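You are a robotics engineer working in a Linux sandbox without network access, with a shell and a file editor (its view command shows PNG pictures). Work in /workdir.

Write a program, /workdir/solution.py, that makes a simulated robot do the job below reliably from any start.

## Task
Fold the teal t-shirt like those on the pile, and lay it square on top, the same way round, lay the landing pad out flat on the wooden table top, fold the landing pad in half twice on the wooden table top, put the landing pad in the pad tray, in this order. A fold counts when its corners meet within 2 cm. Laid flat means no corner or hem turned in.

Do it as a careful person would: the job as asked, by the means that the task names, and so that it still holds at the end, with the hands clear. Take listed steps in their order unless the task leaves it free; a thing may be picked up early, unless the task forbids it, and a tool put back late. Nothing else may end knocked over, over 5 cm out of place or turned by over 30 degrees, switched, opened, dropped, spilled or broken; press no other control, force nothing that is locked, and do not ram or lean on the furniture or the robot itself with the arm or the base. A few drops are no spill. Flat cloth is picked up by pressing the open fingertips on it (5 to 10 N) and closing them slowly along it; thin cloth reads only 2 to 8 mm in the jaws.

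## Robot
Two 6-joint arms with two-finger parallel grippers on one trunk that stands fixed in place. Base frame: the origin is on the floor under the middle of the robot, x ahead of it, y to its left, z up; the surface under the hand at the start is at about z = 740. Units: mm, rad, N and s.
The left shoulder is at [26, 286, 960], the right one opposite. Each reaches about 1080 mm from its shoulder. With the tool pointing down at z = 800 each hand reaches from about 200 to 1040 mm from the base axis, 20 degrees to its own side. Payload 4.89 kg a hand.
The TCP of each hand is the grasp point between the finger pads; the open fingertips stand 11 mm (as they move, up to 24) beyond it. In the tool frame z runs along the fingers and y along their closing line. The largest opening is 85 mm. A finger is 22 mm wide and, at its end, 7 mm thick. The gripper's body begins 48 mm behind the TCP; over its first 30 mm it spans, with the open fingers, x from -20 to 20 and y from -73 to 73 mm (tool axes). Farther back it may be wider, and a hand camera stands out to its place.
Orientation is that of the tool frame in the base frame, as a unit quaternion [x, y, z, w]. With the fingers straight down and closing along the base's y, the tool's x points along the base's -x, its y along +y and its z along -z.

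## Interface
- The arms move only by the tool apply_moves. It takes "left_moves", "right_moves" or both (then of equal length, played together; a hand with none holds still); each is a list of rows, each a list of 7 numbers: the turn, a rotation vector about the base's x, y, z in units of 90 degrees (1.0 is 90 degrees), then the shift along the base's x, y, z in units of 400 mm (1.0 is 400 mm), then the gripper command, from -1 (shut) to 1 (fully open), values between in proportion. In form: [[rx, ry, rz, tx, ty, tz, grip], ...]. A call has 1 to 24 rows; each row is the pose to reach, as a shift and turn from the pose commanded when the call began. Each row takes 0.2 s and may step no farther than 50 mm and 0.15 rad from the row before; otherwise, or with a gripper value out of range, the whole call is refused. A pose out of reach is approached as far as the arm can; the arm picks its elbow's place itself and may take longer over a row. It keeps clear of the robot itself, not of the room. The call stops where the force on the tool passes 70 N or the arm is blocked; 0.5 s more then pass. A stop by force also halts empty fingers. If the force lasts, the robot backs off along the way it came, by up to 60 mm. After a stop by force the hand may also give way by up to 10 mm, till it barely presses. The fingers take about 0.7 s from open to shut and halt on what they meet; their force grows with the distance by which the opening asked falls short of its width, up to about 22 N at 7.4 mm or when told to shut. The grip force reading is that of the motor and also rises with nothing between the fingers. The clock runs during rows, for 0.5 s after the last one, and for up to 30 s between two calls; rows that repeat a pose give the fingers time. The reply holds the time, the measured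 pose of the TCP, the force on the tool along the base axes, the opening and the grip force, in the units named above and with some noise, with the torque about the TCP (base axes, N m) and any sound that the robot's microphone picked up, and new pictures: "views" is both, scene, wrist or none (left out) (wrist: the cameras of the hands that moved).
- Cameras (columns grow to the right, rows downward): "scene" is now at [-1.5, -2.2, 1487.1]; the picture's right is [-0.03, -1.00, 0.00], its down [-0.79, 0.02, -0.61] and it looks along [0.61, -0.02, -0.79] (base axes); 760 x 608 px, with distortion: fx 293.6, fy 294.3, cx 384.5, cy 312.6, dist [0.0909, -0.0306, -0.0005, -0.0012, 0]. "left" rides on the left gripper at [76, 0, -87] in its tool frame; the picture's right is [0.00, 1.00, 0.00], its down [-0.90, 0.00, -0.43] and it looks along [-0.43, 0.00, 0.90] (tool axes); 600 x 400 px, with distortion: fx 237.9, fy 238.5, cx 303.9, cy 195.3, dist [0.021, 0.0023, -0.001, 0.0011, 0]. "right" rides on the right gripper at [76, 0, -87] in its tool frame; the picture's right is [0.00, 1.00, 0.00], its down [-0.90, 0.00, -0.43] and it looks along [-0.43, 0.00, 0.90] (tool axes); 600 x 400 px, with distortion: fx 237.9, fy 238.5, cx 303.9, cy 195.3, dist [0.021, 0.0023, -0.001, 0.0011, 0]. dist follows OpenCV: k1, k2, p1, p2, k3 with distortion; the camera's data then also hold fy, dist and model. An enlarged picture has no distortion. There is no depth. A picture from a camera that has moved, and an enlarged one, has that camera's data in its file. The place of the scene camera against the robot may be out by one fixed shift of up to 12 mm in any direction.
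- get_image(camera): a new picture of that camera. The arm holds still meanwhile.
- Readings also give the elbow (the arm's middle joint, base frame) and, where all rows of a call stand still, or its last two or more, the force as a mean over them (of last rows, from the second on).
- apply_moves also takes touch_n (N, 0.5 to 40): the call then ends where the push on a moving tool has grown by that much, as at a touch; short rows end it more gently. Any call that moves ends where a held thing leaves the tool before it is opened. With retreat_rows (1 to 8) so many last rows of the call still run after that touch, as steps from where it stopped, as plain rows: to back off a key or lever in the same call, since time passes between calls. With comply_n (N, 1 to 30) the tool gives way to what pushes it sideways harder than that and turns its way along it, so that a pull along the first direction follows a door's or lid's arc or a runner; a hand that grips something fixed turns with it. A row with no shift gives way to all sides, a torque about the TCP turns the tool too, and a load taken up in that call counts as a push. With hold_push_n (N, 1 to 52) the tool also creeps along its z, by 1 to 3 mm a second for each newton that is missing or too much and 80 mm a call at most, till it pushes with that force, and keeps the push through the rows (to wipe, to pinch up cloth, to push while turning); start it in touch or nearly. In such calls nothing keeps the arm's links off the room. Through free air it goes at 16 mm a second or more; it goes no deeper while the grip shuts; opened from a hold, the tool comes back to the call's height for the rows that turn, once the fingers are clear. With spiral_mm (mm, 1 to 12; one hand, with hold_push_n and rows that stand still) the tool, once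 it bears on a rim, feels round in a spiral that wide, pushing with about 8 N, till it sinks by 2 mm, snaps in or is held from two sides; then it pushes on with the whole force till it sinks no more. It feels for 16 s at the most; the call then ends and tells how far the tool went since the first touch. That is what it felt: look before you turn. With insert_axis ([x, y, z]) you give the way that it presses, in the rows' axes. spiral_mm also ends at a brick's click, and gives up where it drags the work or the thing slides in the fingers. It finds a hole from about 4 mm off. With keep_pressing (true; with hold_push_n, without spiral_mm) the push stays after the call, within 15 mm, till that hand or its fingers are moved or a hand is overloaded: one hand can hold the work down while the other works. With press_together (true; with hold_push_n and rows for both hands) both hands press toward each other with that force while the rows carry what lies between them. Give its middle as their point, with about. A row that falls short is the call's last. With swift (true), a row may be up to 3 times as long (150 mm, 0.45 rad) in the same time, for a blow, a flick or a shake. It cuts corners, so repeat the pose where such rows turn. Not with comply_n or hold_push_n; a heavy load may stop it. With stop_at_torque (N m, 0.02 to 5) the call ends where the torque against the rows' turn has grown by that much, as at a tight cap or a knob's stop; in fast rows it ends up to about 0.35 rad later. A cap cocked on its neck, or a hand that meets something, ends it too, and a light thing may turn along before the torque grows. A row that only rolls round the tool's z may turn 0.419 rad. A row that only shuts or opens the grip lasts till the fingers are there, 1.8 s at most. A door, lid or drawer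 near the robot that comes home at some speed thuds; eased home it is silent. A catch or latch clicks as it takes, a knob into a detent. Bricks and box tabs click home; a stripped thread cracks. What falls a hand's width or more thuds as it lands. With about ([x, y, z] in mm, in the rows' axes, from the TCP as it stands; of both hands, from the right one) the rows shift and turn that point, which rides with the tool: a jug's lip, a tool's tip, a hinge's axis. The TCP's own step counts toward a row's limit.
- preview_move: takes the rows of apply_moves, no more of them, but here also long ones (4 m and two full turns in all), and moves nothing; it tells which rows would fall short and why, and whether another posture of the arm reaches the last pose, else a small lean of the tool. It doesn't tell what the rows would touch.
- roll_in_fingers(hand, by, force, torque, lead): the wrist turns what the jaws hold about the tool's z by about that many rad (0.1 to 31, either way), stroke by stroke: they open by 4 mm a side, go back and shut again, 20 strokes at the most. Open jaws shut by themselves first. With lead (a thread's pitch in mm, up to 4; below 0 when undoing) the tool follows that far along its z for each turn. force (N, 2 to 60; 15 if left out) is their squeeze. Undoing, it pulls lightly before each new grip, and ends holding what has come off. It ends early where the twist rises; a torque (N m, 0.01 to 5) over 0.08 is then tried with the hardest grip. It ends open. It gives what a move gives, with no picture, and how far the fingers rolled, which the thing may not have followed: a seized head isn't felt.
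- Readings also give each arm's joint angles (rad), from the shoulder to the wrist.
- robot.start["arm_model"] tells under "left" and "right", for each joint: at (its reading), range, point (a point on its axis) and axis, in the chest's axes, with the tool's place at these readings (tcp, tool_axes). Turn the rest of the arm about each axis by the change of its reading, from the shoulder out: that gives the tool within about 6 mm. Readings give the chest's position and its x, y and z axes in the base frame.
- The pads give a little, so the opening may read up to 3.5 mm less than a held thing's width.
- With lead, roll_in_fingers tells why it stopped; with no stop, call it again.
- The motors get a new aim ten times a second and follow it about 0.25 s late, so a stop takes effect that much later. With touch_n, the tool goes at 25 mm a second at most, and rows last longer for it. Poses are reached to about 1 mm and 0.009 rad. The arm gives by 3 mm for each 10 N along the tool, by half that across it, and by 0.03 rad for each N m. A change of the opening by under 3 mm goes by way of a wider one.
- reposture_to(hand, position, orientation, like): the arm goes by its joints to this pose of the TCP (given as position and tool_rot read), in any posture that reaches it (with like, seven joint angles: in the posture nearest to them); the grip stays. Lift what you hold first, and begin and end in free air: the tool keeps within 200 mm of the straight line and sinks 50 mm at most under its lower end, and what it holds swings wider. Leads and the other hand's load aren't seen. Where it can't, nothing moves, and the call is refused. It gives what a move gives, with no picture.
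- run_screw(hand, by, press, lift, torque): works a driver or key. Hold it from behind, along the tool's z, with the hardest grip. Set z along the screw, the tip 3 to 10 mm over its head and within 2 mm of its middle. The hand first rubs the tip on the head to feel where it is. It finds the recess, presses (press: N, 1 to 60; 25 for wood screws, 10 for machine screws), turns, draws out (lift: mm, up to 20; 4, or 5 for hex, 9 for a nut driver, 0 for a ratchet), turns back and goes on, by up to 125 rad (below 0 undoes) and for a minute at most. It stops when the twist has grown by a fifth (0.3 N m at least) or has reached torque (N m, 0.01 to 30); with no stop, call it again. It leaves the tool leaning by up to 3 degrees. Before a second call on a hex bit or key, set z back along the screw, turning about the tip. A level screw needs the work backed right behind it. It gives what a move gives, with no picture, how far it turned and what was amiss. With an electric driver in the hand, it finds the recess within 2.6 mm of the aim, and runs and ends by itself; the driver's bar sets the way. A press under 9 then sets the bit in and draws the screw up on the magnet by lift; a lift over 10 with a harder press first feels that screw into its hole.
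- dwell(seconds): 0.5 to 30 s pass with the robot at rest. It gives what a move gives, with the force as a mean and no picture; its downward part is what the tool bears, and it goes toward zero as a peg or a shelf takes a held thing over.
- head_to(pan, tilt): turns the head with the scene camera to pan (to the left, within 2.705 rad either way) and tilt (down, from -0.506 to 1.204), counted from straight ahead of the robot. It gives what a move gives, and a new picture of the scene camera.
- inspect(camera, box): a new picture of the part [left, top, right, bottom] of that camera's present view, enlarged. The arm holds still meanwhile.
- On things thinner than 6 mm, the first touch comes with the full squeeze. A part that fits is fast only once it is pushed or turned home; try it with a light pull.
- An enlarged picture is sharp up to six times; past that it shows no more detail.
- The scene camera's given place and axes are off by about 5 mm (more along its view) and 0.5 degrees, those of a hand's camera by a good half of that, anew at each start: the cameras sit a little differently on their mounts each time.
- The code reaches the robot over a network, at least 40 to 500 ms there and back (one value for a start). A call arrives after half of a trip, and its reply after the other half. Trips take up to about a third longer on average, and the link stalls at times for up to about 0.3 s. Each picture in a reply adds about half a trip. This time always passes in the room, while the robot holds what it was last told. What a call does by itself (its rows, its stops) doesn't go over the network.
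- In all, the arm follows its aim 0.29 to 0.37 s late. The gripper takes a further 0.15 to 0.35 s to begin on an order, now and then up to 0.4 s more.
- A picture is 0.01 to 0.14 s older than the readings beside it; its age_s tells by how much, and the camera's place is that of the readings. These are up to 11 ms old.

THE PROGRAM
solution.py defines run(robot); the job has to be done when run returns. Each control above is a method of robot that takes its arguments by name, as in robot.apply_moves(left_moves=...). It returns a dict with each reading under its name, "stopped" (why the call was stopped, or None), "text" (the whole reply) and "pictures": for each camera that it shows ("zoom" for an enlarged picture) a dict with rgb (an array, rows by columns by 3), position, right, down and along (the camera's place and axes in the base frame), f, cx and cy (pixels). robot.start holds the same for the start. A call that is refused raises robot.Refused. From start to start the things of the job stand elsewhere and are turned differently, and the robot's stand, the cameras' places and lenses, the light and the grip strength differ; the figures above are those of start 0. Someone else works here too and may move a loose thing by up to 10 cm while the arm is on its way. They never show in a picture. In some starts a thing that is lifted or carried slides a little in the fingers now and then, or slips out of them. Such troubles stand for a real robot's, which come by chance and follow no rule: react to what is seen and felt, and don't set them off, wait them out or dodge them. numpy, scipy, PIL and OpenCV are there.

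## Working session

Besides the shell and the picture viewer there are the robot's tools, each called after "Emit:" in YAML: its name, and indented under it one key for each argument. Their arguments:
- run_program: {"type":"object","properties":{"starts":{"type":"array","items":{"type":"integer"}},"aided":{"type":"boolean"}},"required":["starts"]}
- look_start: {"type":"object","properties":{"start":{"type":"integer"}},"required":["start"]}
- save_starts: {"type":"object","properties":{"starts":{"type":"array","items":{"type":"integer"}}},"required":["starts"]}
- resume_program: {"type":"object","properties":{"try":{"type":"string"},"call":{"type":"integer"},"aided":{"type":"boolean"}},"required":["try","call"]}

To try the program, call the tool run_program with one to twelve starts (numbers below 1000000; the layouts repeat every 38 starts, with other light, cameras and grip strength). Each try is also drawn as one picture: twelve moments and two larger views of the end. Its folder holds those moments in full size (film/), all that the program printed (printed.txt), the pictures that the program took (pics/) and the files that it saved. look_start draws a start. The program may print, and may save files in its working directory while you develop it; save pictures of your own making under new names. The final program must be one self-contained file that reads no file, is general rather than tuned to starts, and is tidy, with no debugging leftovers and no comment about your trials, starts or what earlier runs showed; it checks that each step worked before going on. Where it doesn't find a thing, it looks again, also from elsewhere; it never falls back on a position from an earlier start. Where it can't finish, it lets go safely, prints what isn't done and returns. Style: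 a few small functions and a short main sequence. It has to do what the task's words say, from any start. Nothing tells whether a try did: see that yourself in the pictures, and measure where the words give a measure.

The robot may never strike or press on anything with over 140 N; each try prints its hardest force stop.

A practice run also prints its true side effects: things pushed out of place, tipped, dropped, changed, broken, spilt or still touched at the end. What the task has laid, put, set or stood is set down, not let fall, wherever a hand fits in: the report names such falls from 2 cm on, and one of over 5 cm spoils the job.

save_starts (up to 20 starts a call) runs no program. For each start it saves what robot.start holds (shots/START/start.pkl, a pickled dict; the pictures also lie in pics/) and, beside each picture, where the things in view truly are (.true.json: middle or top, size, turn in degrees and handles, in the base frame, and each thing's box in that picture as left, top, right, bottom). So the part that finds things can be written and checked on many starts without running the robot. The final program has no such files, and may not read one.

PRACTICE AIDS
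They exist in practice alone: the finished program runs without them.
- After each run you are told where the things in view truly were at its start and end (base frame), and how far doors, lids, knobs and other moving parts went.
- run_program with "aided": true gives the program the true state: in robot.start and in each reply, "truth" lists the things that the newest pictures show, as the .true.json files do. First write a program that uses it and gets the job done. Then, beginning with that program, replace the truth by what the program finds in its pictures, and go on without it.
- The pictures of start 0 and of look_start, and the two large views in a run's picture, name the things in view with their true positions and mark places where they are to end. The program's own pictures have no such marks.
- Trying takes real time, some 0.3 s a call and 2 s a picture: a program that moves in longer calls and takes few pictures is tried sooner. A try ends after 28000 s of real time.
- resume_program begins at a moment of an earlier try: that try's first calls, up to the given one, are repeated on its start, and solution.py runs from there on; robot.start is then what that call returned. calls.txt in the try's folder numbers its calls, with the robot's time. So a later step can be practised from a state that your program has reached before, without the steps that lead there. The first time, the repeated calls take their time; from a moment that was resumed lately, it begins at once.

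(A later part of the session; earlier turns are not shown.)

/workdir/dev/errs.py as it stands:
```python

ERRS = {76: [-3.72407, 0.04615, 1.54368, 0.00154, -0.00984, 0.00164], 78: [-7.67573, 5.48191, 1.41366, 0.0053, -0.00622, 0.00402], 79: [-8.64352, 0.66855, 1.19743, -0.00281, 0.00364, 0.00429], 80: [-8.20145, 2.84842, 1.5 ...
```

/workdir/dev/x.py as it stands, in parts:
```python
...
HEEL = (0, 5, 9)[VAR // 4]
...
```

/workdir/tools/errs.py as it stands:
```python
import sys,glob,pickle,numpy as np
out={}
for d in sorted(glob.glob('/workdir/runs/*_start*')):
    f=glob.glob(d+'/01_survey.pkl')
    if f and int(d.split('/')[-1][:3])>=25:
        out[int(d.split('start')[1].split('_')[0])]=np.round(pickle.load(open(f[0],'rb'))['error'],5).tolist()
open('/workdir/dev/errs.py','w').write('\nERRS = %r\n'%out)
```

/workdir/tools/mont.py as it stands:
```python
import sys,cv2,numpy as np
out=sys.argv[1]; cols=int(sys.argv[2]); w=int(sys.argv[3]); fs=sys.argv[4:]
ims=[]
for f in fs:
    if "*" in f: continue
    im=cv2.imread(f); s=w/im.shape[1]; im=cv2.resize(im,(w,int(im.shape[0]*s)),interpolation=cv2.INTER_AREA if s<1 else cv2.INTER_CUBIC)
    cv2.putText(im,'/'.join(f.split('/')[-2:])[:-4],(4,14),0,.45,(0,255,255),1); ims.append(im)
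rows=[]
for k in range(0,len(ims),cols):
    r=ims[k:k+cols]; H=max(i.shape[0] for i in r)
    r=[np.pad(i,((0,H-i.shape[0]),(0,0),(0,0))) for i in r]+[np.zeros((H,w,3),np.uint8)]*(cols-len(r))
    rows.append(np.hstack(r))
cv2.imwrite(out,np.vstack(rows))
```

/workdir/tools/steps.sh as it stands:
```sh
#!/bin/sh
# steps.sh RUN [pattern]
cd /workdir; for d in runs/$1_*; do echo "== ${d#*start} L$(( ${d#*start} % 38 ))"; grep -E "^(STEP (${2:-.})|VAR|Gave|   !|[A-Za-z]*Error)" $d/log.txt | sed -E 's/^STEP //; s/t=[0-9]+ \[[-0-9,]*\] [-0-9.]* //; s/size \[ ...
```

Emit:
run_program:
  starts: [77,81,87,90,91,99,103,104,105,108,82,107]
  aided: true

```text
start 77: the program ran to its end; ended at 29 s after 23 calls; force stops 0; side effects: none; picture: runs/030_start77/film.png
truly, at the start (base frame, mm): teal t-shirt middle [456.0, -250.0, 742.0], its own corners (two of the hem, then the upper outer ends) [[225.0, -83.0, 742.0], [225.0, -416.0, 742.0], [571.0, -502.0, 743.0], [571.0, 2.0, 743.0]], the middle of its top edge [659.0, -250.0, 742.0], 100% lying open; landing pad middle [353.0, 119.0, 755.0], its own corners [[246.0, 233.0, 754.0], [243.0, 23.0, 741.0], [459.0, 27.0, 741.0], [457.0, 218.0, 741.0]], 35% lying open; wooden table top top [555.0, -250.0, 740.0], turned -90.0 degrees; pad tray top [665.0, 365.0, 744.0], turned -89.0 degrees; pad tray middle [665.0, 365.0, 757.0], turned -89.0 degrees
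truly, at the end (base frame, mm): teal t-shirt middle [456.0, -250.0, 742.0], its own corners (two of the hem, then the upper outer ends) [[225.0, -83.0, 742.0], [225.0, -416.0, 742.0], [571.0, -502.0, 743.0], [571.0, 2.0, 743.0]], the middle of its top edge [659.0, -250.0, 742.0], 100% lying open; landing pad middle [353.0, 119.0, 755.0], its own corners [[246.0, 233.0, 754.0], [243.0, 23.0, 741.0], [459.0, 27.0, 741.0], [457.0, 218.0, 741.0]], 35% lying open; wooden table top top [555.0, -250.0, 740.0], turned -90.0 degrees; pad tray top [665.0, 365.0, 744.0], turned -89.0 degrees; folded teal t-shirt middle [395.0, -655.0, 771.0], turned -89.0 degrees; folded teal t-shirt middle [405.0, -651.0, 750.0], turned -91.0 degrees

start 81: the program ran to its end; ended at 291 s after 141 calls; force stops 1, the hardest at 70 N; side effects: none; picture: runs/030_start81/film.png
truly, at the start (base frame, mm): teal t-shirt middle [556.0, -250.0, 742.0], its own corners (two of the hem, then the upper outer ends) [[325.0, -83.0, 742.0], [325.0, -416.0, 742.0], [671.0, -502.0, 743.0], [671.0, 3.0, 743.0]], the middle of its top edge [759.0, -250.0, 742.0], 100% lying open; landing pad middle [453.0, 119.0, 755.0], its own corners [[346.0, 233.0, 754.0], [343.0, 23.0, 741.0], [559.0, 27.0, 741.0], [557.0, 219.0, 741.0]], 35% lying open; wooden table top top [655.0, -250.0, 740.0], turned -90.0 degrees; pad tray top [736.0, 277.0, 744.0], turned 85.0 degrees; pad tray middle [736.0, 277.0, 757.0], turned 85.0 degrees; folded teal t-shirt middle [495.0, -654.0, 771.0], turned -89.0 degrees; folded teal t-shirt middle [505.0, -650.0, 750.0], turned -91.0 degrees
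truly, at the end (base frame, mm): teal t-shirt middle [500.0, -879.0, 778.0], its own corners (two of the hem, then the upper outer ends) [[427.0, -859.0, 741.0], [403.0, -932.0, 742.0], [509.0, -967.0, 741.0], [497.0, -848.0, 741.0]], the middle of its top edge [523.0, -817.0, 742.0], 19% lying open; landing pad middle [543.0, -90.0, 741.0], its own corners [[348.0, 101.0, 743.0], [355.0, -273.0, 741.0], [730.0, -276.0, 741.0], [724.0, 104.0, 741.0]], 100% lying open; wooden table top top [655.0, -250.0, 740.0], turned -90.0 degrees; pad tray top [736.0, 277.0, 744.0], turned 85.0 degrees; folded teal t-shirt middle [495.0, -654.0, 771.0], turned -89.0 degrees; folded teal t-shirt middle [505.0, -650.0, 750.0], turned -91.0 degrees

start 87: the program ran to its end; ended at 394 s after 234 calls; force stops 0; side effects: none; picture: runs/030_start87/film.png
truly, at the start (base frame, mm): teal t-shirt middle [606.0, -250.0, 742.0], its own corners (two of the hem, then the upper outer ends) [[375.0, -83.0, 742.0], [375.0, -416.0, 742.0], [721.0, -502.0, 743.0], [721.0, 2.0, 743.0]], the middle of its top edge [809.0, -250.0, 742.0], 100% lying open; landing pad middle [503.0, 119.0, 755.0], its own corners [[396.0, 233.0, 754.0], [393.0, 23.0, 741.0], [609.0, 27.0, 741.0], [607.0, 218.0, 741.0]], 35% lying open; wooden table top top [705.0, -250.0, 740.0], turned -90.0 degrees; pad tray top [853.0, 333.0, 744.0], turned -20.0 degrees; pad tray middle [853.0, 333.0, 757.0], turned -20.0 degrees; folded teal t-shirt middle [545.0, -655.0, 771.0], turned -89.0 degrees; folded teal t-shirt middle [555.0, -651.0, 750.0], turned -91.0 degrees
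truly, at the end (base frame, mm): teal t-shirt middle [541.0, -882.0, 774.0], its own corners (two of the hem, then the upper outer ends) [[478.0, -858.0, 741.0], [482.0, -919.0, 742.0], [545.0, -969.0, 741.0], [524.0, -870.0, 741.0]], the middle of its top edge [614.0, -935.0, 744.0], 18% lying open; landing pad middle [847.0, 349.0, 749.0], its own corners [[803.0, 469.0, 745.0], [812.0, 471.0, 748.0], [800.0, 467.0, 752.0], [794.0, 458.0, 747.0]], 28% lying open; wooden table top top [705.0, -250.0, 740.0], turned -90.0 degrees; pad tray top [853.0, 333.0, 744.0], turned -20.0 degrees; folded teal t-shirt middle [545.0, -655.0, 771.0], turned -89.0 degrees; folded teal t-shirt middle [555.0, -651.0, 750.0], turned -91.0 degrees

start 90: the program ran to its end; ended at 369 s after 195 calls; force stops 0; side effects: none; picture: runs/030_start90/film.png
truly, at the start (base frame, mm): teal t-shirt middle [556.0, -100.0, 742.0], its own corners (two of the hem, then the upper outer ends) [[325.0, 67.0, 742.0], [325.0, -266.0, 742.0], [671.0, -352.0, 743.0], [671.0, 152.0, 743.0]], the middle of its top edge [759.0, -100.0, 742.0], 100% lying open; landing pad middle [453.0, 269.0, 755.0], its own corners [[346.0, 383.0, 754.0], [343.0, 173.0, 741.0], [559.0, 177.0, 741.0], [557.0, 368.0, 741.0]], 35% lying open; wooden table top top [655.0, -100.0, 740.0], turned -90.0 degrees; pad tray top [738.0, 490.0, 744.0], turned -5.0 degrees; pad tray middle [738.0, 490.0, 757.0], turned -5.0 degrees; folded teal t-shirt middle [495.0, -505.0, 771.0], turned -89.0 degrees
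truly, at the end (base frame, mm): teal t-shirt middle [490.0, -710.0, 770.0], its own corners (two of the hem, then the upper outer ends) [[434.0, -734.0, 742.0], [432.0, -811.0, 742.0], [495.0, -815.0, 741.0], [466.0, -682.0, 741.0]], the middle of its top edge [605.0, -755.0, 750.0], 23% lying open; landing pad middle [466.0, 404.0, 747.0], its own corners [[385.0, 496.0, 741.0], [376.0, 491.0, 745.0], [363.0, 483.0, 747.0], [385.0, 478.0, 742.0]], 26% lying open; wooden table top top [655.0, -100.0, 740.0], turned -90.0 degrees; pad tray top [741.0, 490.0, 744.0], turned -5.0 degrees; folded teal t-shirt middle [495.0, -505.0, 771.0], turned -89.0 degrees; folded teal t-shirt middle [505.0, -501.0, 750.0], turned -91.0 degrees; pad tray middle [741.0, 490.0, 757.0], turned -5.0 degrees

start 91: the program ran to its end; ended at 401 s after 182 calls; force stops 0; side effects: none; picture: runs/030_start91/film.png
truly, at the start (base frame, mm): teal t-shirt middle [506.0, -200.0, 742.0], its own corners (two of the hem, then the upper outer ends) [[275.0, -33.0, 742.0], [275.0, -366.0, 742.0], [621.0, -452.0, 743.0], [621.0, 52.0, 743.0]], the middle of its top edge [709.0, -200.0, 742.0], 100% lying open; landing pad middle [403.0, 169.0, 755.0], its own corners [[296.0, 283.0, 754.0], [293.0, 73.0, 741.0], [509.0, 77.0, 741.0], [507.0, 268.0, 741.0]], 35% lying open; wooden table top top [605.0, -200.0, 740.0], turned -90.0 degrees; pad tray top [763.0, 272.0, 744.0], turned -51.0 degrees; pad tray middle [763.0, 272.0, 757.0], turned -51.0 degrees
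truly, at the end (base frame, mm): teal t-shirt middle [463.0, -782.0, 772.0], its own corners (two of the hem, then the upper outer ends) [[401.0, -738.0, 742.0], [381.0, -818.0, 742.0], [488.0, -849.0, 741.0], [466.0, -738.0, 741.0]], the middle of its top edge [467.0, -693.0, 756.0], 19% lying open; landing pad middle [518.0, 90.0, 745.0], its own corners [[389.0, 121.0, 741.0], [406.0, 118.0, 746.0], [394.0, 92.0, 747.0], [394.0, 99.0, 741.0]], 27% lying open; wooden table top top [605.0, -200.0, 740.0], turned -90.0 degrees; pad tray top [762.0, 279.0, 744.0], turned -52.0 degrees; folded teal t-shirt middle [445.0, -605.0, 771.0], turned -89.0 degrees; folded teal t-shirt middle [455.0, -601.0, 750.0], turned -91.0 degrees; pad tray middle [762.0, 279.0, 757.0], turned -52.0 degrees

start 99: the program ran to its end; ended at 358 s after 160 calls; force stops 1, the hardest at 70 N; side effects: landing pad on the floor; picture: runs/030_start99/film.png
truly, at the start (base frame, mm): teal t-shirt middle [506.0, -250.0, 742.0], its own corners (two of the hem, then the upper outer ends) [[275.0, -83.0, 742.0], [275.0, -416.0, 742.0], [621.0, -502.0, 743.0], [621.0, 2.0, 743.0]], the middle of its top edge [709.0, -250.0, 742.0], 100% lying open; landing pad middle [403.0, 119.0, 755.0], its own corners [[296.0, 233.0, 754.0], [293.0, 23.0, 741.0], [509.0, 27.0, 741.0], [507.0, 218.0, 741.0]], 35% lying open; wooden table top top [605.0, -250.0, 740.0], turned -90.0 degrees; pad tray top [708.0, 386.0, 744.0], turned 8.0 degrees; pad tray middle [708.0, 386.0, 757.0], turned 8.0 degrees
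truly, at the end (base frame, mm): teal t-shirt middle [487.0, -861.0, 772.0], its own corners (two of the hem, then the upper outer ends) [[432.0, -816.0, 742.0], [413.0, -868.0, 741.0], [493.0, -963.0, 741.0], [459.0, -828.0, 741.0]], the middle of its top edge [545.0, -895.0, 741.0], 19% lying open; landing pad middle [214.0, 263.0, 12.0], its own corners [[134.0, 385.0, 1.0], [346.0, 275.0, 3.0], [225.0, 327.0, 34.0], [137.0, 359.0, 3.0]], 28% lying open; wooden table top top [605.0, -250.0, 740.0], turned -90.0 degrees; pad tray top [708.0, 386.0, 744.0], turned 8.0 degrees

start 103: the program ran to its end; ended at 404 s after 215 calls; force stops 0; side effects: none; picture: runs/030_start103/film.png
truly, at the start (base frame, mm): teal t-shirt middle [556.0, -150.0, 742.0], its own corners (two of the hem, then the upper outer ends) [[325.0, 17.0, 742.0], [325.0, -316.0, 742.0], [671.0, -402.0, 743.0], [671.0, 102.0, 743.0]], the middle of its top edge [759.0, -150.0, 742.0], 100% lying open; landing pad middle [453.0, 219.0, 755.0], its own corners [[346.0, 333.0, 754.0], [343.0, 123.0, 741.0], [559.0, 127.0, 741.0], [557.0, 318.0, 741.0]], 35% lying open; wooden table top top [655.0, -150.0, 740.0], turned -90.0 degrees; pad tray top [645.0, 509.0, 744.0], turned 3.0 degrees; pad tray middle [645.0, 509.0, 757.0], turned 3.0 degrees; folded teal t-shirt middle [495.0, -555.0, 771.0], turned -89.0 degrees; folded teal t-shirt middle [505.0, -551.0, 750.0], turned -91.0 degrees
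truly, at the end (base frame, mm): teal t-shirt middle [497.0, -768.0, 769.0], its own corners (two of the hem, then the upper outer ends) [[441.0, -802.0, 741.0], [403.0, -840.0, 741.0], [485.0, -851.0, 741.0], [498.0, -745.0, 741.0]], the middle of its top edge [546.0, -829.0, 751.0], 23% lying open; landing pad middle [568.0, -28.0, 741.0], its own corners [[377.0, 155.0, 742.0], [385.0, -217.0, 742.0], [749.0, -191.0, 741.0], [721.0, 127.0, 741.0]], 97% lying open; wooden table top top [655.0, -150.0, 740.0], turned -90.0 degrees; pad tray top [645.0, 509.0, 744.0], turned 3.0 degrees; pad tray middle [645.0, 509.0, 757.0], turned 3.0 degrees

start 104: the program ran to its end; ended at 278 s after 144 calls; force stops 1, the hardest at 70 N; side effects: none; picture: runs/030_start104/film.png
truly, at the start (base frame, mm): teal t-shirt middle [606.0, -200.0, 742.0], its own corners (two of the hem, then the upper outer ends) [[375.0, -33.0, 742.0], [375.0, -366.0, 742.0], [721.0, -452.0, 743.0], [721.0, 52.0, 743.0]], the middle of its top edge [809.0, -200.0, 742.0], 100% lying open; landing pad middle [503.0, 169.0, 755.0], its own corners [[396.0, 283.0, 754.0], [393.0, 73.0, 741.0], [609.0, 77.0, 741.0], [607.0, 268.0, 741.0]], 35% lying open; wooden table top top [705.0, -200.0, 740.0], turned -90.0 degrees; pad tray top [810.0, 267.0, 744.0], turned -20.0 degrees; pad tray middle [810.0, 267.0, 757.0], turned -20.0 degrees
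truly, at the end (base frame, mm): teal t-shirt middle [539.0, -833.0, 777.0], its own corners (two of the hem, then the upper outer ends) [[479.0, -775.0, 742.0], [456.0, -887.0, 742.0], [534.0, -876.0, 741.0], [548.0, -780.0, 741.0]], the middle of its top edge [612.0, -835.0, 741.0], 19% lying open; landing pad middle [598.0, -94.0, 743.0], its own corners [[426.0, 10.0, 741.0], [397.0, -233.0, 741.0], [753.0, -294.0, 741.0], [719.0, 10.0, 741.0]], 87% lying open; wooden table top top [705.0, -200.0, 740.0], turned -90.0 degrees; pad tray top [810.0, 267.0, 744.0], turned -20.0 degrees; folded teal t-shirt middle [545.0, -605.0, 771.0], turned -89.0 degrees; folded teal t-shirt middle [555.0, -601.0, 750.0], turned -91.0 degrees

start 105: the program ran to its end; ended at 357 s after 208 calls; force stops 0; side effects: none; picture: runs/030_start105/film.png
truly, at the start (base frame, mm): teal t-shirt middle [506.0, -200.0, 742.0], its own corners (two of the hem, then the upper outer ends) [[275.0, -33.0, 742.0], [275.0, -366.0, 742.0], [621.0, -452.0, 743.0], [621.0, 52.0, 743.0]], the middle of its top edge [709.0, -200.0, 742.0], 100% lying open; landing pad middle [403.0, 169.0, 755.0], its own corners [[296.0, 283.0, 754.0], [293.0, 73.0, 741.0], [509.0, 77.0, 741.0], [507.0, 268.0, 741.0]], 35% lying open; wooden table top top [605.0, -200.0, 740.0], turned -90.0 degrees; pad tray top [712.0, 305.0, 744.0], turned -99.0 degrees; pad tray middle [712.0, 305.0, 757.0], turned -99.0 degrees
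truly, at the end (base frame, mm): teal t-shirt middle [473.0, -826.0, 774.0], its own corners (two of the hem, then the upper outer ends) [[401.0, -803.0, 742.0], [388.0, -886.0, 742.0], [464.0, -899.0, 741.0], [449.0, -783.0, 741.0]], the middle of its top edge [571.0, -858.0, 745.0], 19% lying open; landing pad middle [713.0, 327.0, 749.0], its own corners [[601.0, 257.0, 745.0], [610.0, 294.0, 745.0], [611.0, 249.0, 746.0], [613.0, 254.0, 747.0]], 28% lying open; wooden table top top [605.0, -200.0, 740.0], turned -90.0 degrees; pad tray top [714.0, 311.0, 744.0], turned -98.0 degrees; folded teal t-shirt middle [445.0, -605.0, 771.0], turned -89.0 degrees; folded teal t-shirt middle [455.0, -601.0, 750.0], turned -91.0 degrees; pad tray middle [714.0, 311.0, 757.0], turned -98.0 degrees

start 108: the program ran to its end; ended at 341 s after 208 calls; force stops 0; side effects: none; picture: runs/030_start108/film.png
truly, at the start (base frame, mm): teal t-shirt middle [656.0, -150.0, 742.0], its own corners (two of the hem, then the upper outer ends) [[425.0, 17.0, 742.0], [425.0, -316.0, 742.0], [771.0, -402.0, 743.0], [771.0, 102.0, 743.0]], the middle of its top edge [859.0, -150.0, 742.0], 100% lying open; landing pad middle [553.0, 219.0, 755.0], its own corners [[446.0, 333.0, 754.0], [443.0, 123.0, 741.0], [659.0, 127.0, 741.0], [657.0, 318.0, 741.0]], 35% lying open; wooden table top top [755.0, -150.0, 740.0], turned -90.0 degrees; pad tray top [838.0, 427.0, 744.0], turned 2.0 degrees; pad tray middle [838.0, 427.0, 757.0], turned 2.0 degrees; folded teal t-shirt middle [595.0, -555.0, 771.0], turned -89.0 degrees; folded teal t-shirt middle [605.0, -551.0, 750.0], turned -91.0 degrees
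truly, at the end (base frame, mm): teal t-shirt middle [597.0, -776.0, 774.0], its own corners (two of the hem, then the upper outer ends) [[517.0, -761.0, 742.0], [519.0, -846.0, 742.0], [590.0, -851.0, 741.0], [582.0, -732.0, 741.0]], the middle of its top edge [713.0, -814.0, 747.0], 20% lying open; landing pad middle [606.0, 49.0, 742.0], its own corners [[424.0, 135.0, 741.0], [426.0, -134.0, 742.0], [793.0, -108.0, 741.0], [721.0, 235.0, 741.0]], 86% lying open; wooden table top top [755.0, -150.0, 740.0], turned -90.0 degrees; pad tray top [838.0, 427.0, 744.0], turned 2.0 degrees; folded teal t-shirt middle [595.0, -555.0, 771.0], turned -89.0 degrees; folded teal t-shirt middle [605.0, -551.0, 750.0], turned -91.0 degrees; pad tray middle [838.0, 427.0, 757.0], turned 2.0 degrees

start 82: the program ran to its end; ended at 226 s after 129 calls; force stops 1, the hardest at 70 N; side effects: none; picture: runs/030_start82/film.png
truly, at the start (base frame, mm): teal t-shirt middle [556.0, -100.0, 742.0], its own corners (two of the hem, then the upper outer ends) [[325.0, 67.0, 742.0], [325.0, -267.0, 742.0], [671.0, -352.0, 743.0], [671.0, 152.0, 743.0]], the middle of its top edge [759.0, -100.0, 742.0], 100% lying open; landing pad middle [477.0, 309.0, 741.0], its own corners [[291.0, 514.0, 741.0], [277.0, 132.0, 741.0], [653.0, 111.0, 745.0], [668.0, 492.0, 747.0]], 100% lying open; wooden table top top [655.0, -100.0, 740.0], turned -90.0 degrees; pad tray top [810.0, 490.0, 744.0], turned 25.0 degrees; pad tray middle [810.0, 490.0, 757.0], turned 25.0 degrees
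truly, at the end (base frame, mm): teal t-shirt middle [496.0, -731.0, 772.0], its own corners (two of the hem, then the upper outer ends) [[432.0, -710.0, 741.0], [461.0, -790.0, 742.0], [508.0, -774.0, 741.0], [480.0, -651.0, 741.0]], the middle of its top edge [545.0, -736.0, 742.0], 20% lying open; landing pad middle [466.0, 299.0, 747.0], its own corners [[351.0, 349.0, 741.0], [349.0, 335.0, 748.0], [345.0, 328.0, 743.0], [344.0, 327.0, 741.0]], 26% lying open; wooden table top top [655.0, -100.0, 740.0], turned -90.0 degrees; pad tray top [810.0, 490.0, 744.0], turned 25.0 degrees; folded teal t-shirt middle [495.0, -505.0, 771.0], turned -89.0 degrees; folded teal t-shirt middle [505.0, -501.0, 750.0], turned -91.0 degrees

start 107: the program ran to its end; ended at 401 s after 206 calls; force stops 2, the hardest at 70 N; side effects: pad tray was pushed out of place; landing pad is still touched; picture: runs/030_start107/film.png
truly, at the start (base frame, mm): teal t-shirt middle [556.0, -200.0, 742.0], its own corners (two of the hem, then the upper outer ends) [[325.0, -33.0, 742.0], [325.0, -366.0, 742.0], [671.0, -452.0, 743.0], [671.0, 52.0, 743.0]], the middle of its top edge [759.0, -200.0, 742.0], 100% lying open; landing pad middle [427.0, 232.0, 737.0], its own corners [[300.0, 479.0, 741.0], [268.0, 117.0, 649.0], [541.0, -6.0, 741.0], [658.0, 357.0, 748.0]], 97% lying open; wooden table top top [655.0, -200.0, 740.0], turned -90.0 degrees; pad tray top [832.0, 359.0, 744.0], turned 137.0 degrees; pad tray middle [832.0, 359.0, 757.0], turned 137.0 degrees
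truly, at the end (base frame, mm): teal t-shirt middle [491.0, -813.0, 773.0], its own corners (two of the hem, then the upper outer ends) [[409.0, -789.0, 741.0], [419.0, -877.0, 742.0], [487.0, -881.0, 741.0], [472.0, -760.0, 741.0]], the middle of its top edge [561.0, -876.0, 747.0], 18% lying open; landing pad middle [506.0, -60.0, 754.0], its own corners [[329.0, 89.0, 741.0], [339.0, -221.0, 780.0], [642.0, -252.0, 741.0], [675.0, 89.0, 741.0]], 85% lying open; wooden table top top [655.0, -200.0, 740.0], turned -90.0 degrees; pad tray top [474.0, -103.0, 744.0], turned 178.0 degrees; pad tray middle [474.0, -103.0, 757.0], turned 178.0 degrees; folded teal t-shirt middle [505.0, -601.0, 750.0], turned -91.0 degrees; folded teal t-shirt middle [495.0, -605.0, 771.0], turned -89.0 degrees
```

```bash
cd /workdir; tools/steps.sh 030 'hang|stretch|fold|take|corner|put'
```

```text
== 103 L27
hang_out size [203,175] sides [187,238,194,189] diag [280,291] turn -0.2 top 59 open 0.35 FAIL a pinch missed the cloth
   ! call 35 stopped in row 1 (left hand): the force on the tool changed by as much as was asked
hang_out size [344,357] sides [316,350,273,275] diag [93,454] turn 0.7 top 33 open 0.57
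stretch size [353,359] sides [336,368,285,286] diag [99,461] turn 0.7 top 32 open 0.59
stretch size [354,361] sides [333,374,286,284] diag [104,460] turn 0.7 top 32 open 0.59
hang_out size [386,375] sides [355,379,368,351] diag [534,492] turn -0.1 top 9 open 1.00
stretch size [380,375] sides [349,373,365,348] diag [520,493] turn -0.1 top 10 open 1.00
stretch size [379,376] sides [352,373,366,353] diag [522,499] turn -0.0 top 10 open 1.00
hang_out size [386,377] sides [350,376,371,332] diag [537,470] turn -0.1 top 11 open 1.00
stretch size [381,377] sides [347,377,368,322] diag [524,473] turn -0.1 top 11 open 0.99
stretch size [380,377] sides [347,376,367,325] diag [525,473] turn -0.1 top 10 open 0.99
hang_out size [388,375] sides [359,378,366,322] diag [526,479] turn -0.2 top 16 open 1.00
stretch size [377,371] sides [345,372,365,319] diag [508,481] turn -0.1 top 12 open 0.97
stretch size [377,371] sides [345,372,365,319] diag [508,481] turn -0.1 top 12 open 0.97 FAIL budget
Gave up 00, in confirm
TimeoutError: budget
== 104 L28
hang_out size [205,176] sides [223,220,187,185] diag [280,294] turn -0.1 top 59 open 0.35 FAIL a pinch missed the cloth
hang_out size [293,318] sides [237,296,328,258] diag [36,375] turn 2.3 top 48 open 0.45
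hang_out size [389,296] sides [288,218,343,219] diag [431,327] turn 0.0 top 20 open 0.77
   ! call 104 stopped in row 7 (right hand): the force on the tool passed its limit at 70 N
hang_out size [381,303] sides [294,204,335,295] diag [440,354] turn 0.2 top 24 open 0.77
hang_out size [377,348] sides [293,245,361,306] diag [446,403] turn 0.0 top 24 open 0.87
Gave up the pad does not lie flat
== 105 L29
hang_out size [354,347] sides [287,352,307,233] diag [437,106] turn -2.1 top 34 open 0.59
stretch size [367,346] sides [290,357,332,265] diag [471,105] turn -2.1 top 28 open 0.60
stretch size [349,366] sides [292,367,312,281] diag [489,90] turn -2.0 top 25 open 0.59
hang_out size [384,375] sides [364,368,338,371] diag [510,510] turn -1.6 top 19 open 0.97
stretch size [382,382] sides [367,375,335,369] diag [505,518] turn -1.6 top 19 open 0.99
fold_once size [201,379] pairs [-13,369] [-23,339] max 18 top 20 open 0.53
 cs seen [-11,11] [[2,-2]] true [[2,-2],[-10,11]] z [1,6,2,2] max 18
 cs seen [-7,1] [[-2,0]] true [[-16,-2],[-1,0]] z [1,6,2,2] max 18
take_doubled size [379,201] centres top 132.3 bottom -148.6
fold_again size [207,209] corners [[-5,4],[40,3],[-24,-2],[-11,-5]] max 64 top 27 open 0.28
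 cs seen [-1,3] [] true [[-11,-15],[-43,-47],[-1,2],[-13,-4]] z [1,1,1,3] max 64
put_in_tray size [269,280] corners [[-7,7],[30,3],[-14,-4],[-9,-5]] max 45 top 27 open 0.28
 cs seen [-7,14] [[-3,1]] true [[-2,1],[-32,-22],[-5,14],[-10,11]] z [5,5,6,7] max 45
== 107 L31
hang_out size [204,176] sides [349,373,360,382] diag [540,495] turn -0.3 top 23 open 0.98 FAIL the pad's corners were not free
hang_out size [369,363] sides [351,324,374,314] diag [518,445] turn -0.1 top 38 open 0.93
   ! call 61 stopped in row 3 (left hand): the force on the tool passed its limit at 70 N
stretch size [369,363] sides [354,329,373,317] diag [514,456] turn -0.1 top 41 open 0.92 FAIL an arm was held up
   ! call 78 stopped in row 5 (right hand): the force on the tool passed its limit at 70 N
hang_out size [369,363] sides [344,263,335,337] diag [458,444] turn 0.0 top 71 open 0.77 FAIL an arm was held up
   ! call 79 stopped in row 1 (left hand): the force on the tool changed by as much as was asked
hang_out size [377,313] sides [349,262,350,245] diag [460,401] turn -0.2 top 39 open 0.81
stretch size [371,303] sides [353,241,345,241] diag [441,407] turn -0.0 top 39 open 0.77
stretch size [362,314] sides [357,268,343,241] diag [442,422] turn 0.1 top 43 open 0.77
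hang_out size [362,314] sides [325,228,336,310] diag [439,408] turn 0.1 top 76 open 0.73 FAIL an arm was held up
   ! call 139 stopped in row 1 (left hand): the force on the tool changed by as much as was asked
hang_out size [365,313] sides [324,284,354,247] diag [467,388] turn -0.2 top 39 open 0.79
hang_out size [365,356] sides [334,317,333,337] diag [472,462] turn 0.0 top 39 open 0.88
stretch size [362,358] sides [340,270,324,344] diag [466,434] turn -0.1 top 43 open 0.84
stretch size [362,358] sides [346,310,305,343] diag [463,457] turn 0.0 top 42 open 0.85 FAIL budget
Gave up ms.go({h: moved(self.arms.at(h), 50 * UP) for h in end})
TimeoutError: budget
== 108 L32
hang_out size [374,359] sides [206,305,328,216] diag [401,180] turn -1.7 top 26 open 0.73
stretch size [371,367] sides [201,301,330,215] diag [397,184] turn -1.7 top 26 open 0.73
stretch size [372,369] sides [199,301,331,216] diag [398,186] turn -1.7 top 26 open 0.73
hang_out size [382,328] sides [333,273,377,345] diag [470,468] turn 0.2 top 32 open 0.86
stretch size [376,326] sides [322,273,371,333] diag [459,459] turn 0.3 top 33 open 0.85
stretch size [374,340] sides [320,271,371,358] diag [467,462] turn 0.3 top 30 open 0.85
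hang_out size [376,341] sides [267,306,376,366] diag [444,476] turn 0.1 top 32 open 0.88
stretch size [374,343] sides [261,311,373,353] diag [449,461] turn -0.1 top 22 open 0.87
stretch size [376,345] sides [285,304,373,360] diag [436,490] turn 0.1 top 22 open 0.89
hang_out size [378,339] sides [313,278,374,359] diag [451,479] turn 0.3 top 22 open 0.89
stretch size [376,337] sides [311,272,372,350] diag [455,463] turn 0.2 top 20 open 0.87
stretch size [374,342] sides [313,269,368,350] diag [442,472] turn 0.3 top 19 open 0.86
Gave up the pad does not lie flat
== 77 L1
Gave up the pile is nowhere to be seen
== 81 L5
hang_out size [205,176] sides [193,227,201,180] diag [269,296] turn -0.1 top 58 open 0.34 FAIL a pinch missed the cloth
hang_out size [257,421] sides [302,318,350,368] diag [73,461] turn 2.3 top 29 open 0.59
   ! call 80 stopped in row 7 (left hand): the force on the tool passed its limit at 70 N
hang_out size [319,371] sides [270,373,255,371] diag [465,445] turn 3.1 top 17 open 0.84
hang_out size [326,376] sides [272,362,265,378] diag [463,451] turn 0.0 top 17 open 0.86
hang_out size [382,380] sides [376,374,375,380] diag [537,528] turn 0.0 top 5 open 1.00
Gave up part of the pad is turned over
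== 82 L6
hang_out size [205,175] sides [371,381,377,377] diag [542,523] turn -0.2 top 14 open 1.00 FAIL the pad's corners were not free
   ! call 41 stopped in row 7 (left hand): the force on the tool passed its limit at 70 N
hang_out size [388,381] sides [378,381,377,380] diag [540,532] turn -0.0 top 5 open 1.00
fold_once size [196,385] pairs [-4,11] [-7,6] max 12 top 13 open 0.53
 cs seen [2,-2] [] true [[1,-2],[-9,3]] z [3,4,1,1] max 12
 cs seen [-1,-8] [[0,1]] true [[-1,-8],[-1,1]] z [3,4,1,1] max 12
take_doubled size [385,196] centres top 9.9 bottom 1.6
fold_again size [207,192] corners [[6,7],[9,11],[-8,-9],[-8,-9]] max 27 top 39 open 0.27
 cs seen [1,-4] [[0,1],[-3,24]] true [[-1,2],[0,-3],[-3,24],[-3,24]] z [1,4,3,1] max 27
 cs seen [-3,15] [[2,1],[0,23]] true [[1,1],[-2,15],[-1,23],[0,24]] z [1,8,3,1] max 23
Gave up the second fold's corners do not meet
== 87 L11
hang_out size [206,176] sides [169,244,179,190] diag [256,297] turn -0.2 top 59 open 0.35 FAIL a pinch missed the cloth
hang_out size [342,368] sides [314,311,361,368] diag [75,484] turn 2.2 top 28 open 0.60
stretch size [342,368] sides [314,311,361,368] diag [75,484] turn 2.2 top 28 open 0.60 FAIL the pad does not lie flat
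hang_out size [381,377] sides [372,370,370,376] diag [529,523] turn 0.0 top 10 open 1.00
fold_once size [200,386] pairs [-3,10] [-4,7] max 11 top 15 open 0.53
 cs seen [5,0] [] true [[2,-2],[-7,3]] z [5,4,5,1] max 11
 cs seen [-1,-6] [[2,4]] true [[-3,-7],[-1,1]] z [5,4,5,1] max 11
take_doubled size [386,200] centres top 12.3 bottom 2.8
fold_again size [201,191] corners [[1,8],[16,12],[-10,-10],[-7,-9]] max 35 top 34 open 0.27
 cs seen [-3,-18] [[5,-4],[-1,17]] true [[3,-5],[-6,-19],[-2,15],[-4,12]] z [1,5,6,3] max 35
 cs seen [4,13] [[7,-4]] true [[5,-5],[2,11],[0,12],[-1,12]] z [1,10,9,3] max 20
 cs seen [9,17] [[9,1]] true [[6,-2],[6,15],[5,14],[2,13]] z [1,10,8,3] max 19
 cs seen [11,12] [[7,21],[11,4]] true [[8,2],[9,11],[6,17],[5,17]] z [1,6,8,3] max 17
put_in_tray size [280,276] corners [[1,14],[8,-12],[-4,-4],[-5,1]] max 28 top 31 open 0.27
 cs seen [-23,8] [[-2,9],[4,-5]] true [[1,-7],[-22,6],[-8,9],[-4,6]] z [5,11,12,7] max 28
 cs seen [-11,-3] [[15,-6]] true [[12,-7],[-7,-3],[9,-1],[6,6]] z [5,28,21,7] max 30
 cs seen [13,-13] [[17,-4]] true [[14,-6],[12,-15],[14,-2],[8,7]] z [5,8,12,7] max 22
== 90 L14
   ! call 35 stopped in row 4 (left hand): the held thing left the tool
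hang_out size [203,174] sides [192,244,187,176] diag [270,291] turn -0.2 top 94 open 0.35 FAIL the pad slipped out
hang_out size [352,376] sides [319,379,320,153] diag [455,209] turn -1.9 top 44 open 0.67
hang_out size [387,376] sides [369,376,373,369] diag [534,518] turn -0.1 top 10 open 1.00
fold_once size [201,384] pairs [1,10] [-4,4] max 10 top 17 open 0.53
 cs seen [-2,2] [] true [[1,0],[-5,7]] z [2,5,5,1] max 10
 cs seen [-4,-4] [[-4,2]] true [[-1,-4],[0,2]] z [2,5,5,1] max 10
take_doubled size [384,201] centres top 1.2 bottom -3.1
fold_again size [211,194] corners [[19,14],[-11,-1],[-21,-7],[13,-6]] max 45 top 34 open 0.27
 cs seen [-3,-14] [[-1,-3],[-14,-45]] true [[-11,-46],[0,-14],[2,-3],[-21,-28]] z [1,4,4,2] max 45
 cs seen [-1,-29] [[-11,-46],[1,-5]] true [[-7,-45],[2,-28],[4,-5],[-17,-28]] z [1,5,10,2] max 42
 cs seen [-6,-38] [[1,-8]] true [[-3,-44],[-1,-38],[5,-9],[-16,-30]] z [1,7,13,2] max 38
 cs seen [1,-17] [[-6,-50],[7,-20]] true [[-2,-50],[5,-17],[11,-20],[-14,-36]] z [1,7,7,2] max 34
 cs seen [0,-42] [[6,-27],[-4,-50]] true [[-1,-50],[4,-40],[9,-26],[-11,-35]] z [1,5,7,2] max 26
Gave up the second fold's corners do not meet
== 91 L15
hang_out size [201,172] sides [185,237,196,197] diag [277,299] turn -0.2 top 59 open 0.35 FAIL a pinch missed the cloth
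   ! call 35 stopped in row 1 (left hand): the force on the tool changed by as much as was asked
hang_out size [351,350] sides [340,358,289,297] diag [85,470] turn 0.6 top 33 open 0.57
hang_out size [381,372] sides [371,370,354,360] diag [526,504] turn -0.2 top 20 open 0.98
hang_out size [385,379] sides [358,369,371,361] diag [538,493] turn -0.2 top 13 open 1.00
fold_once size [196,386] pairs [-5,10] [3,12] max 12 top 14 open 0.54
 cs seen [0,3] [] true [[0,3],[-10,6]] z [6,3,1,2] max 12
 cs seen [-11,-7] [[1,1]] true [[-11,-6],[-1,1]] z [6,3,1,2] max 12
take_doubled size [386,196] centres top 11.3 bottom 0.0
fold_again size [202,197] corners [[3,15],[14,2],[-11,-11],[-6,-6]] max 30 top 37 open 0.27
 cs true [[-1,-2],[-18,-2],[-10,26],[-9,19]] z [1,6,7,1] max 30 FAIL budget
Gave up  opening=60)}, pace=30)
TimeoutError: budget
== 99 L23
   ! call 33 stopped in row 7 (left hand): the force on the tool passed its limit at 70 N
hang_out size [204,174] sides [163,242,194,188] diag [255,299] turn -0.2 top 59 open 0.35 FAIL a pinch missed the cloth
hang_out size [342,373] sides [255,323,361,353] diag [107,461] turn 2.3 top 28 open 0.62
stretch size [346,378] sides [255,322,364,366] diag [121,468] turn 2.2 top 27 open 0.64
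stretch size [345,378] sides [255,322,364,366] diag [121,468] turn 2.2 top 27 open 0.64 FAIL the pad does not lie flat
hang_out size [382,379] sides [374,373,370,379] diag [532,526] turn -0.0 top 9 open 1.00
fold_once size [195,386] pairs [-1,10] [-4,7] max 12 top 15 open 0.53
 cs seen [0,0] [] true [[0,0],[-7,6]] z [7,5,1,1] max 12
 cs seen [-4,-6] [[0,2]] true [[-3,-6],[-1,2]] z [7,5,1,1] max 12
take_doubled size [386,195] centres top 21.9 bottom 0.7
   ! call 157 left hand out of reach, approached as far as the arm can: row 18 (row 18: the arm would meet the robot's body; short by 12.0 mm and 0.017 rad)
fold_again size [386,195] corners [[25,2],[-23,4],[-9,-1],[7,-5]] max 63 top 229 open 0.09 FAIL an arm was held up
   ! call 158 left hand out of reach, approached as far as the arm can: row 1 (row 1: the arm would meet the robot's body; short by 17.0 mm and 0.0 rad)
Gave up an arm was held up
```

```bash
cd /workdir
python3 tools/errs.py; for s in 103 104 81 87 90 91 99 105 108; do grep -m1 -A4 "BEGIN hang_out" runs/030_start$s/log.txt | grep hold | cut -c1-130; done; python3 tools/mont.py my/m.png 6 320 $(for s in 103 104 108 107 ; do ls runs/030_start$s/*hang_out.png | head -4; done; ls runs/030_start81/*hang_out.png; ls runs/030_start77/pics/*.png | tail -5)
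```

```text
(no output)
```

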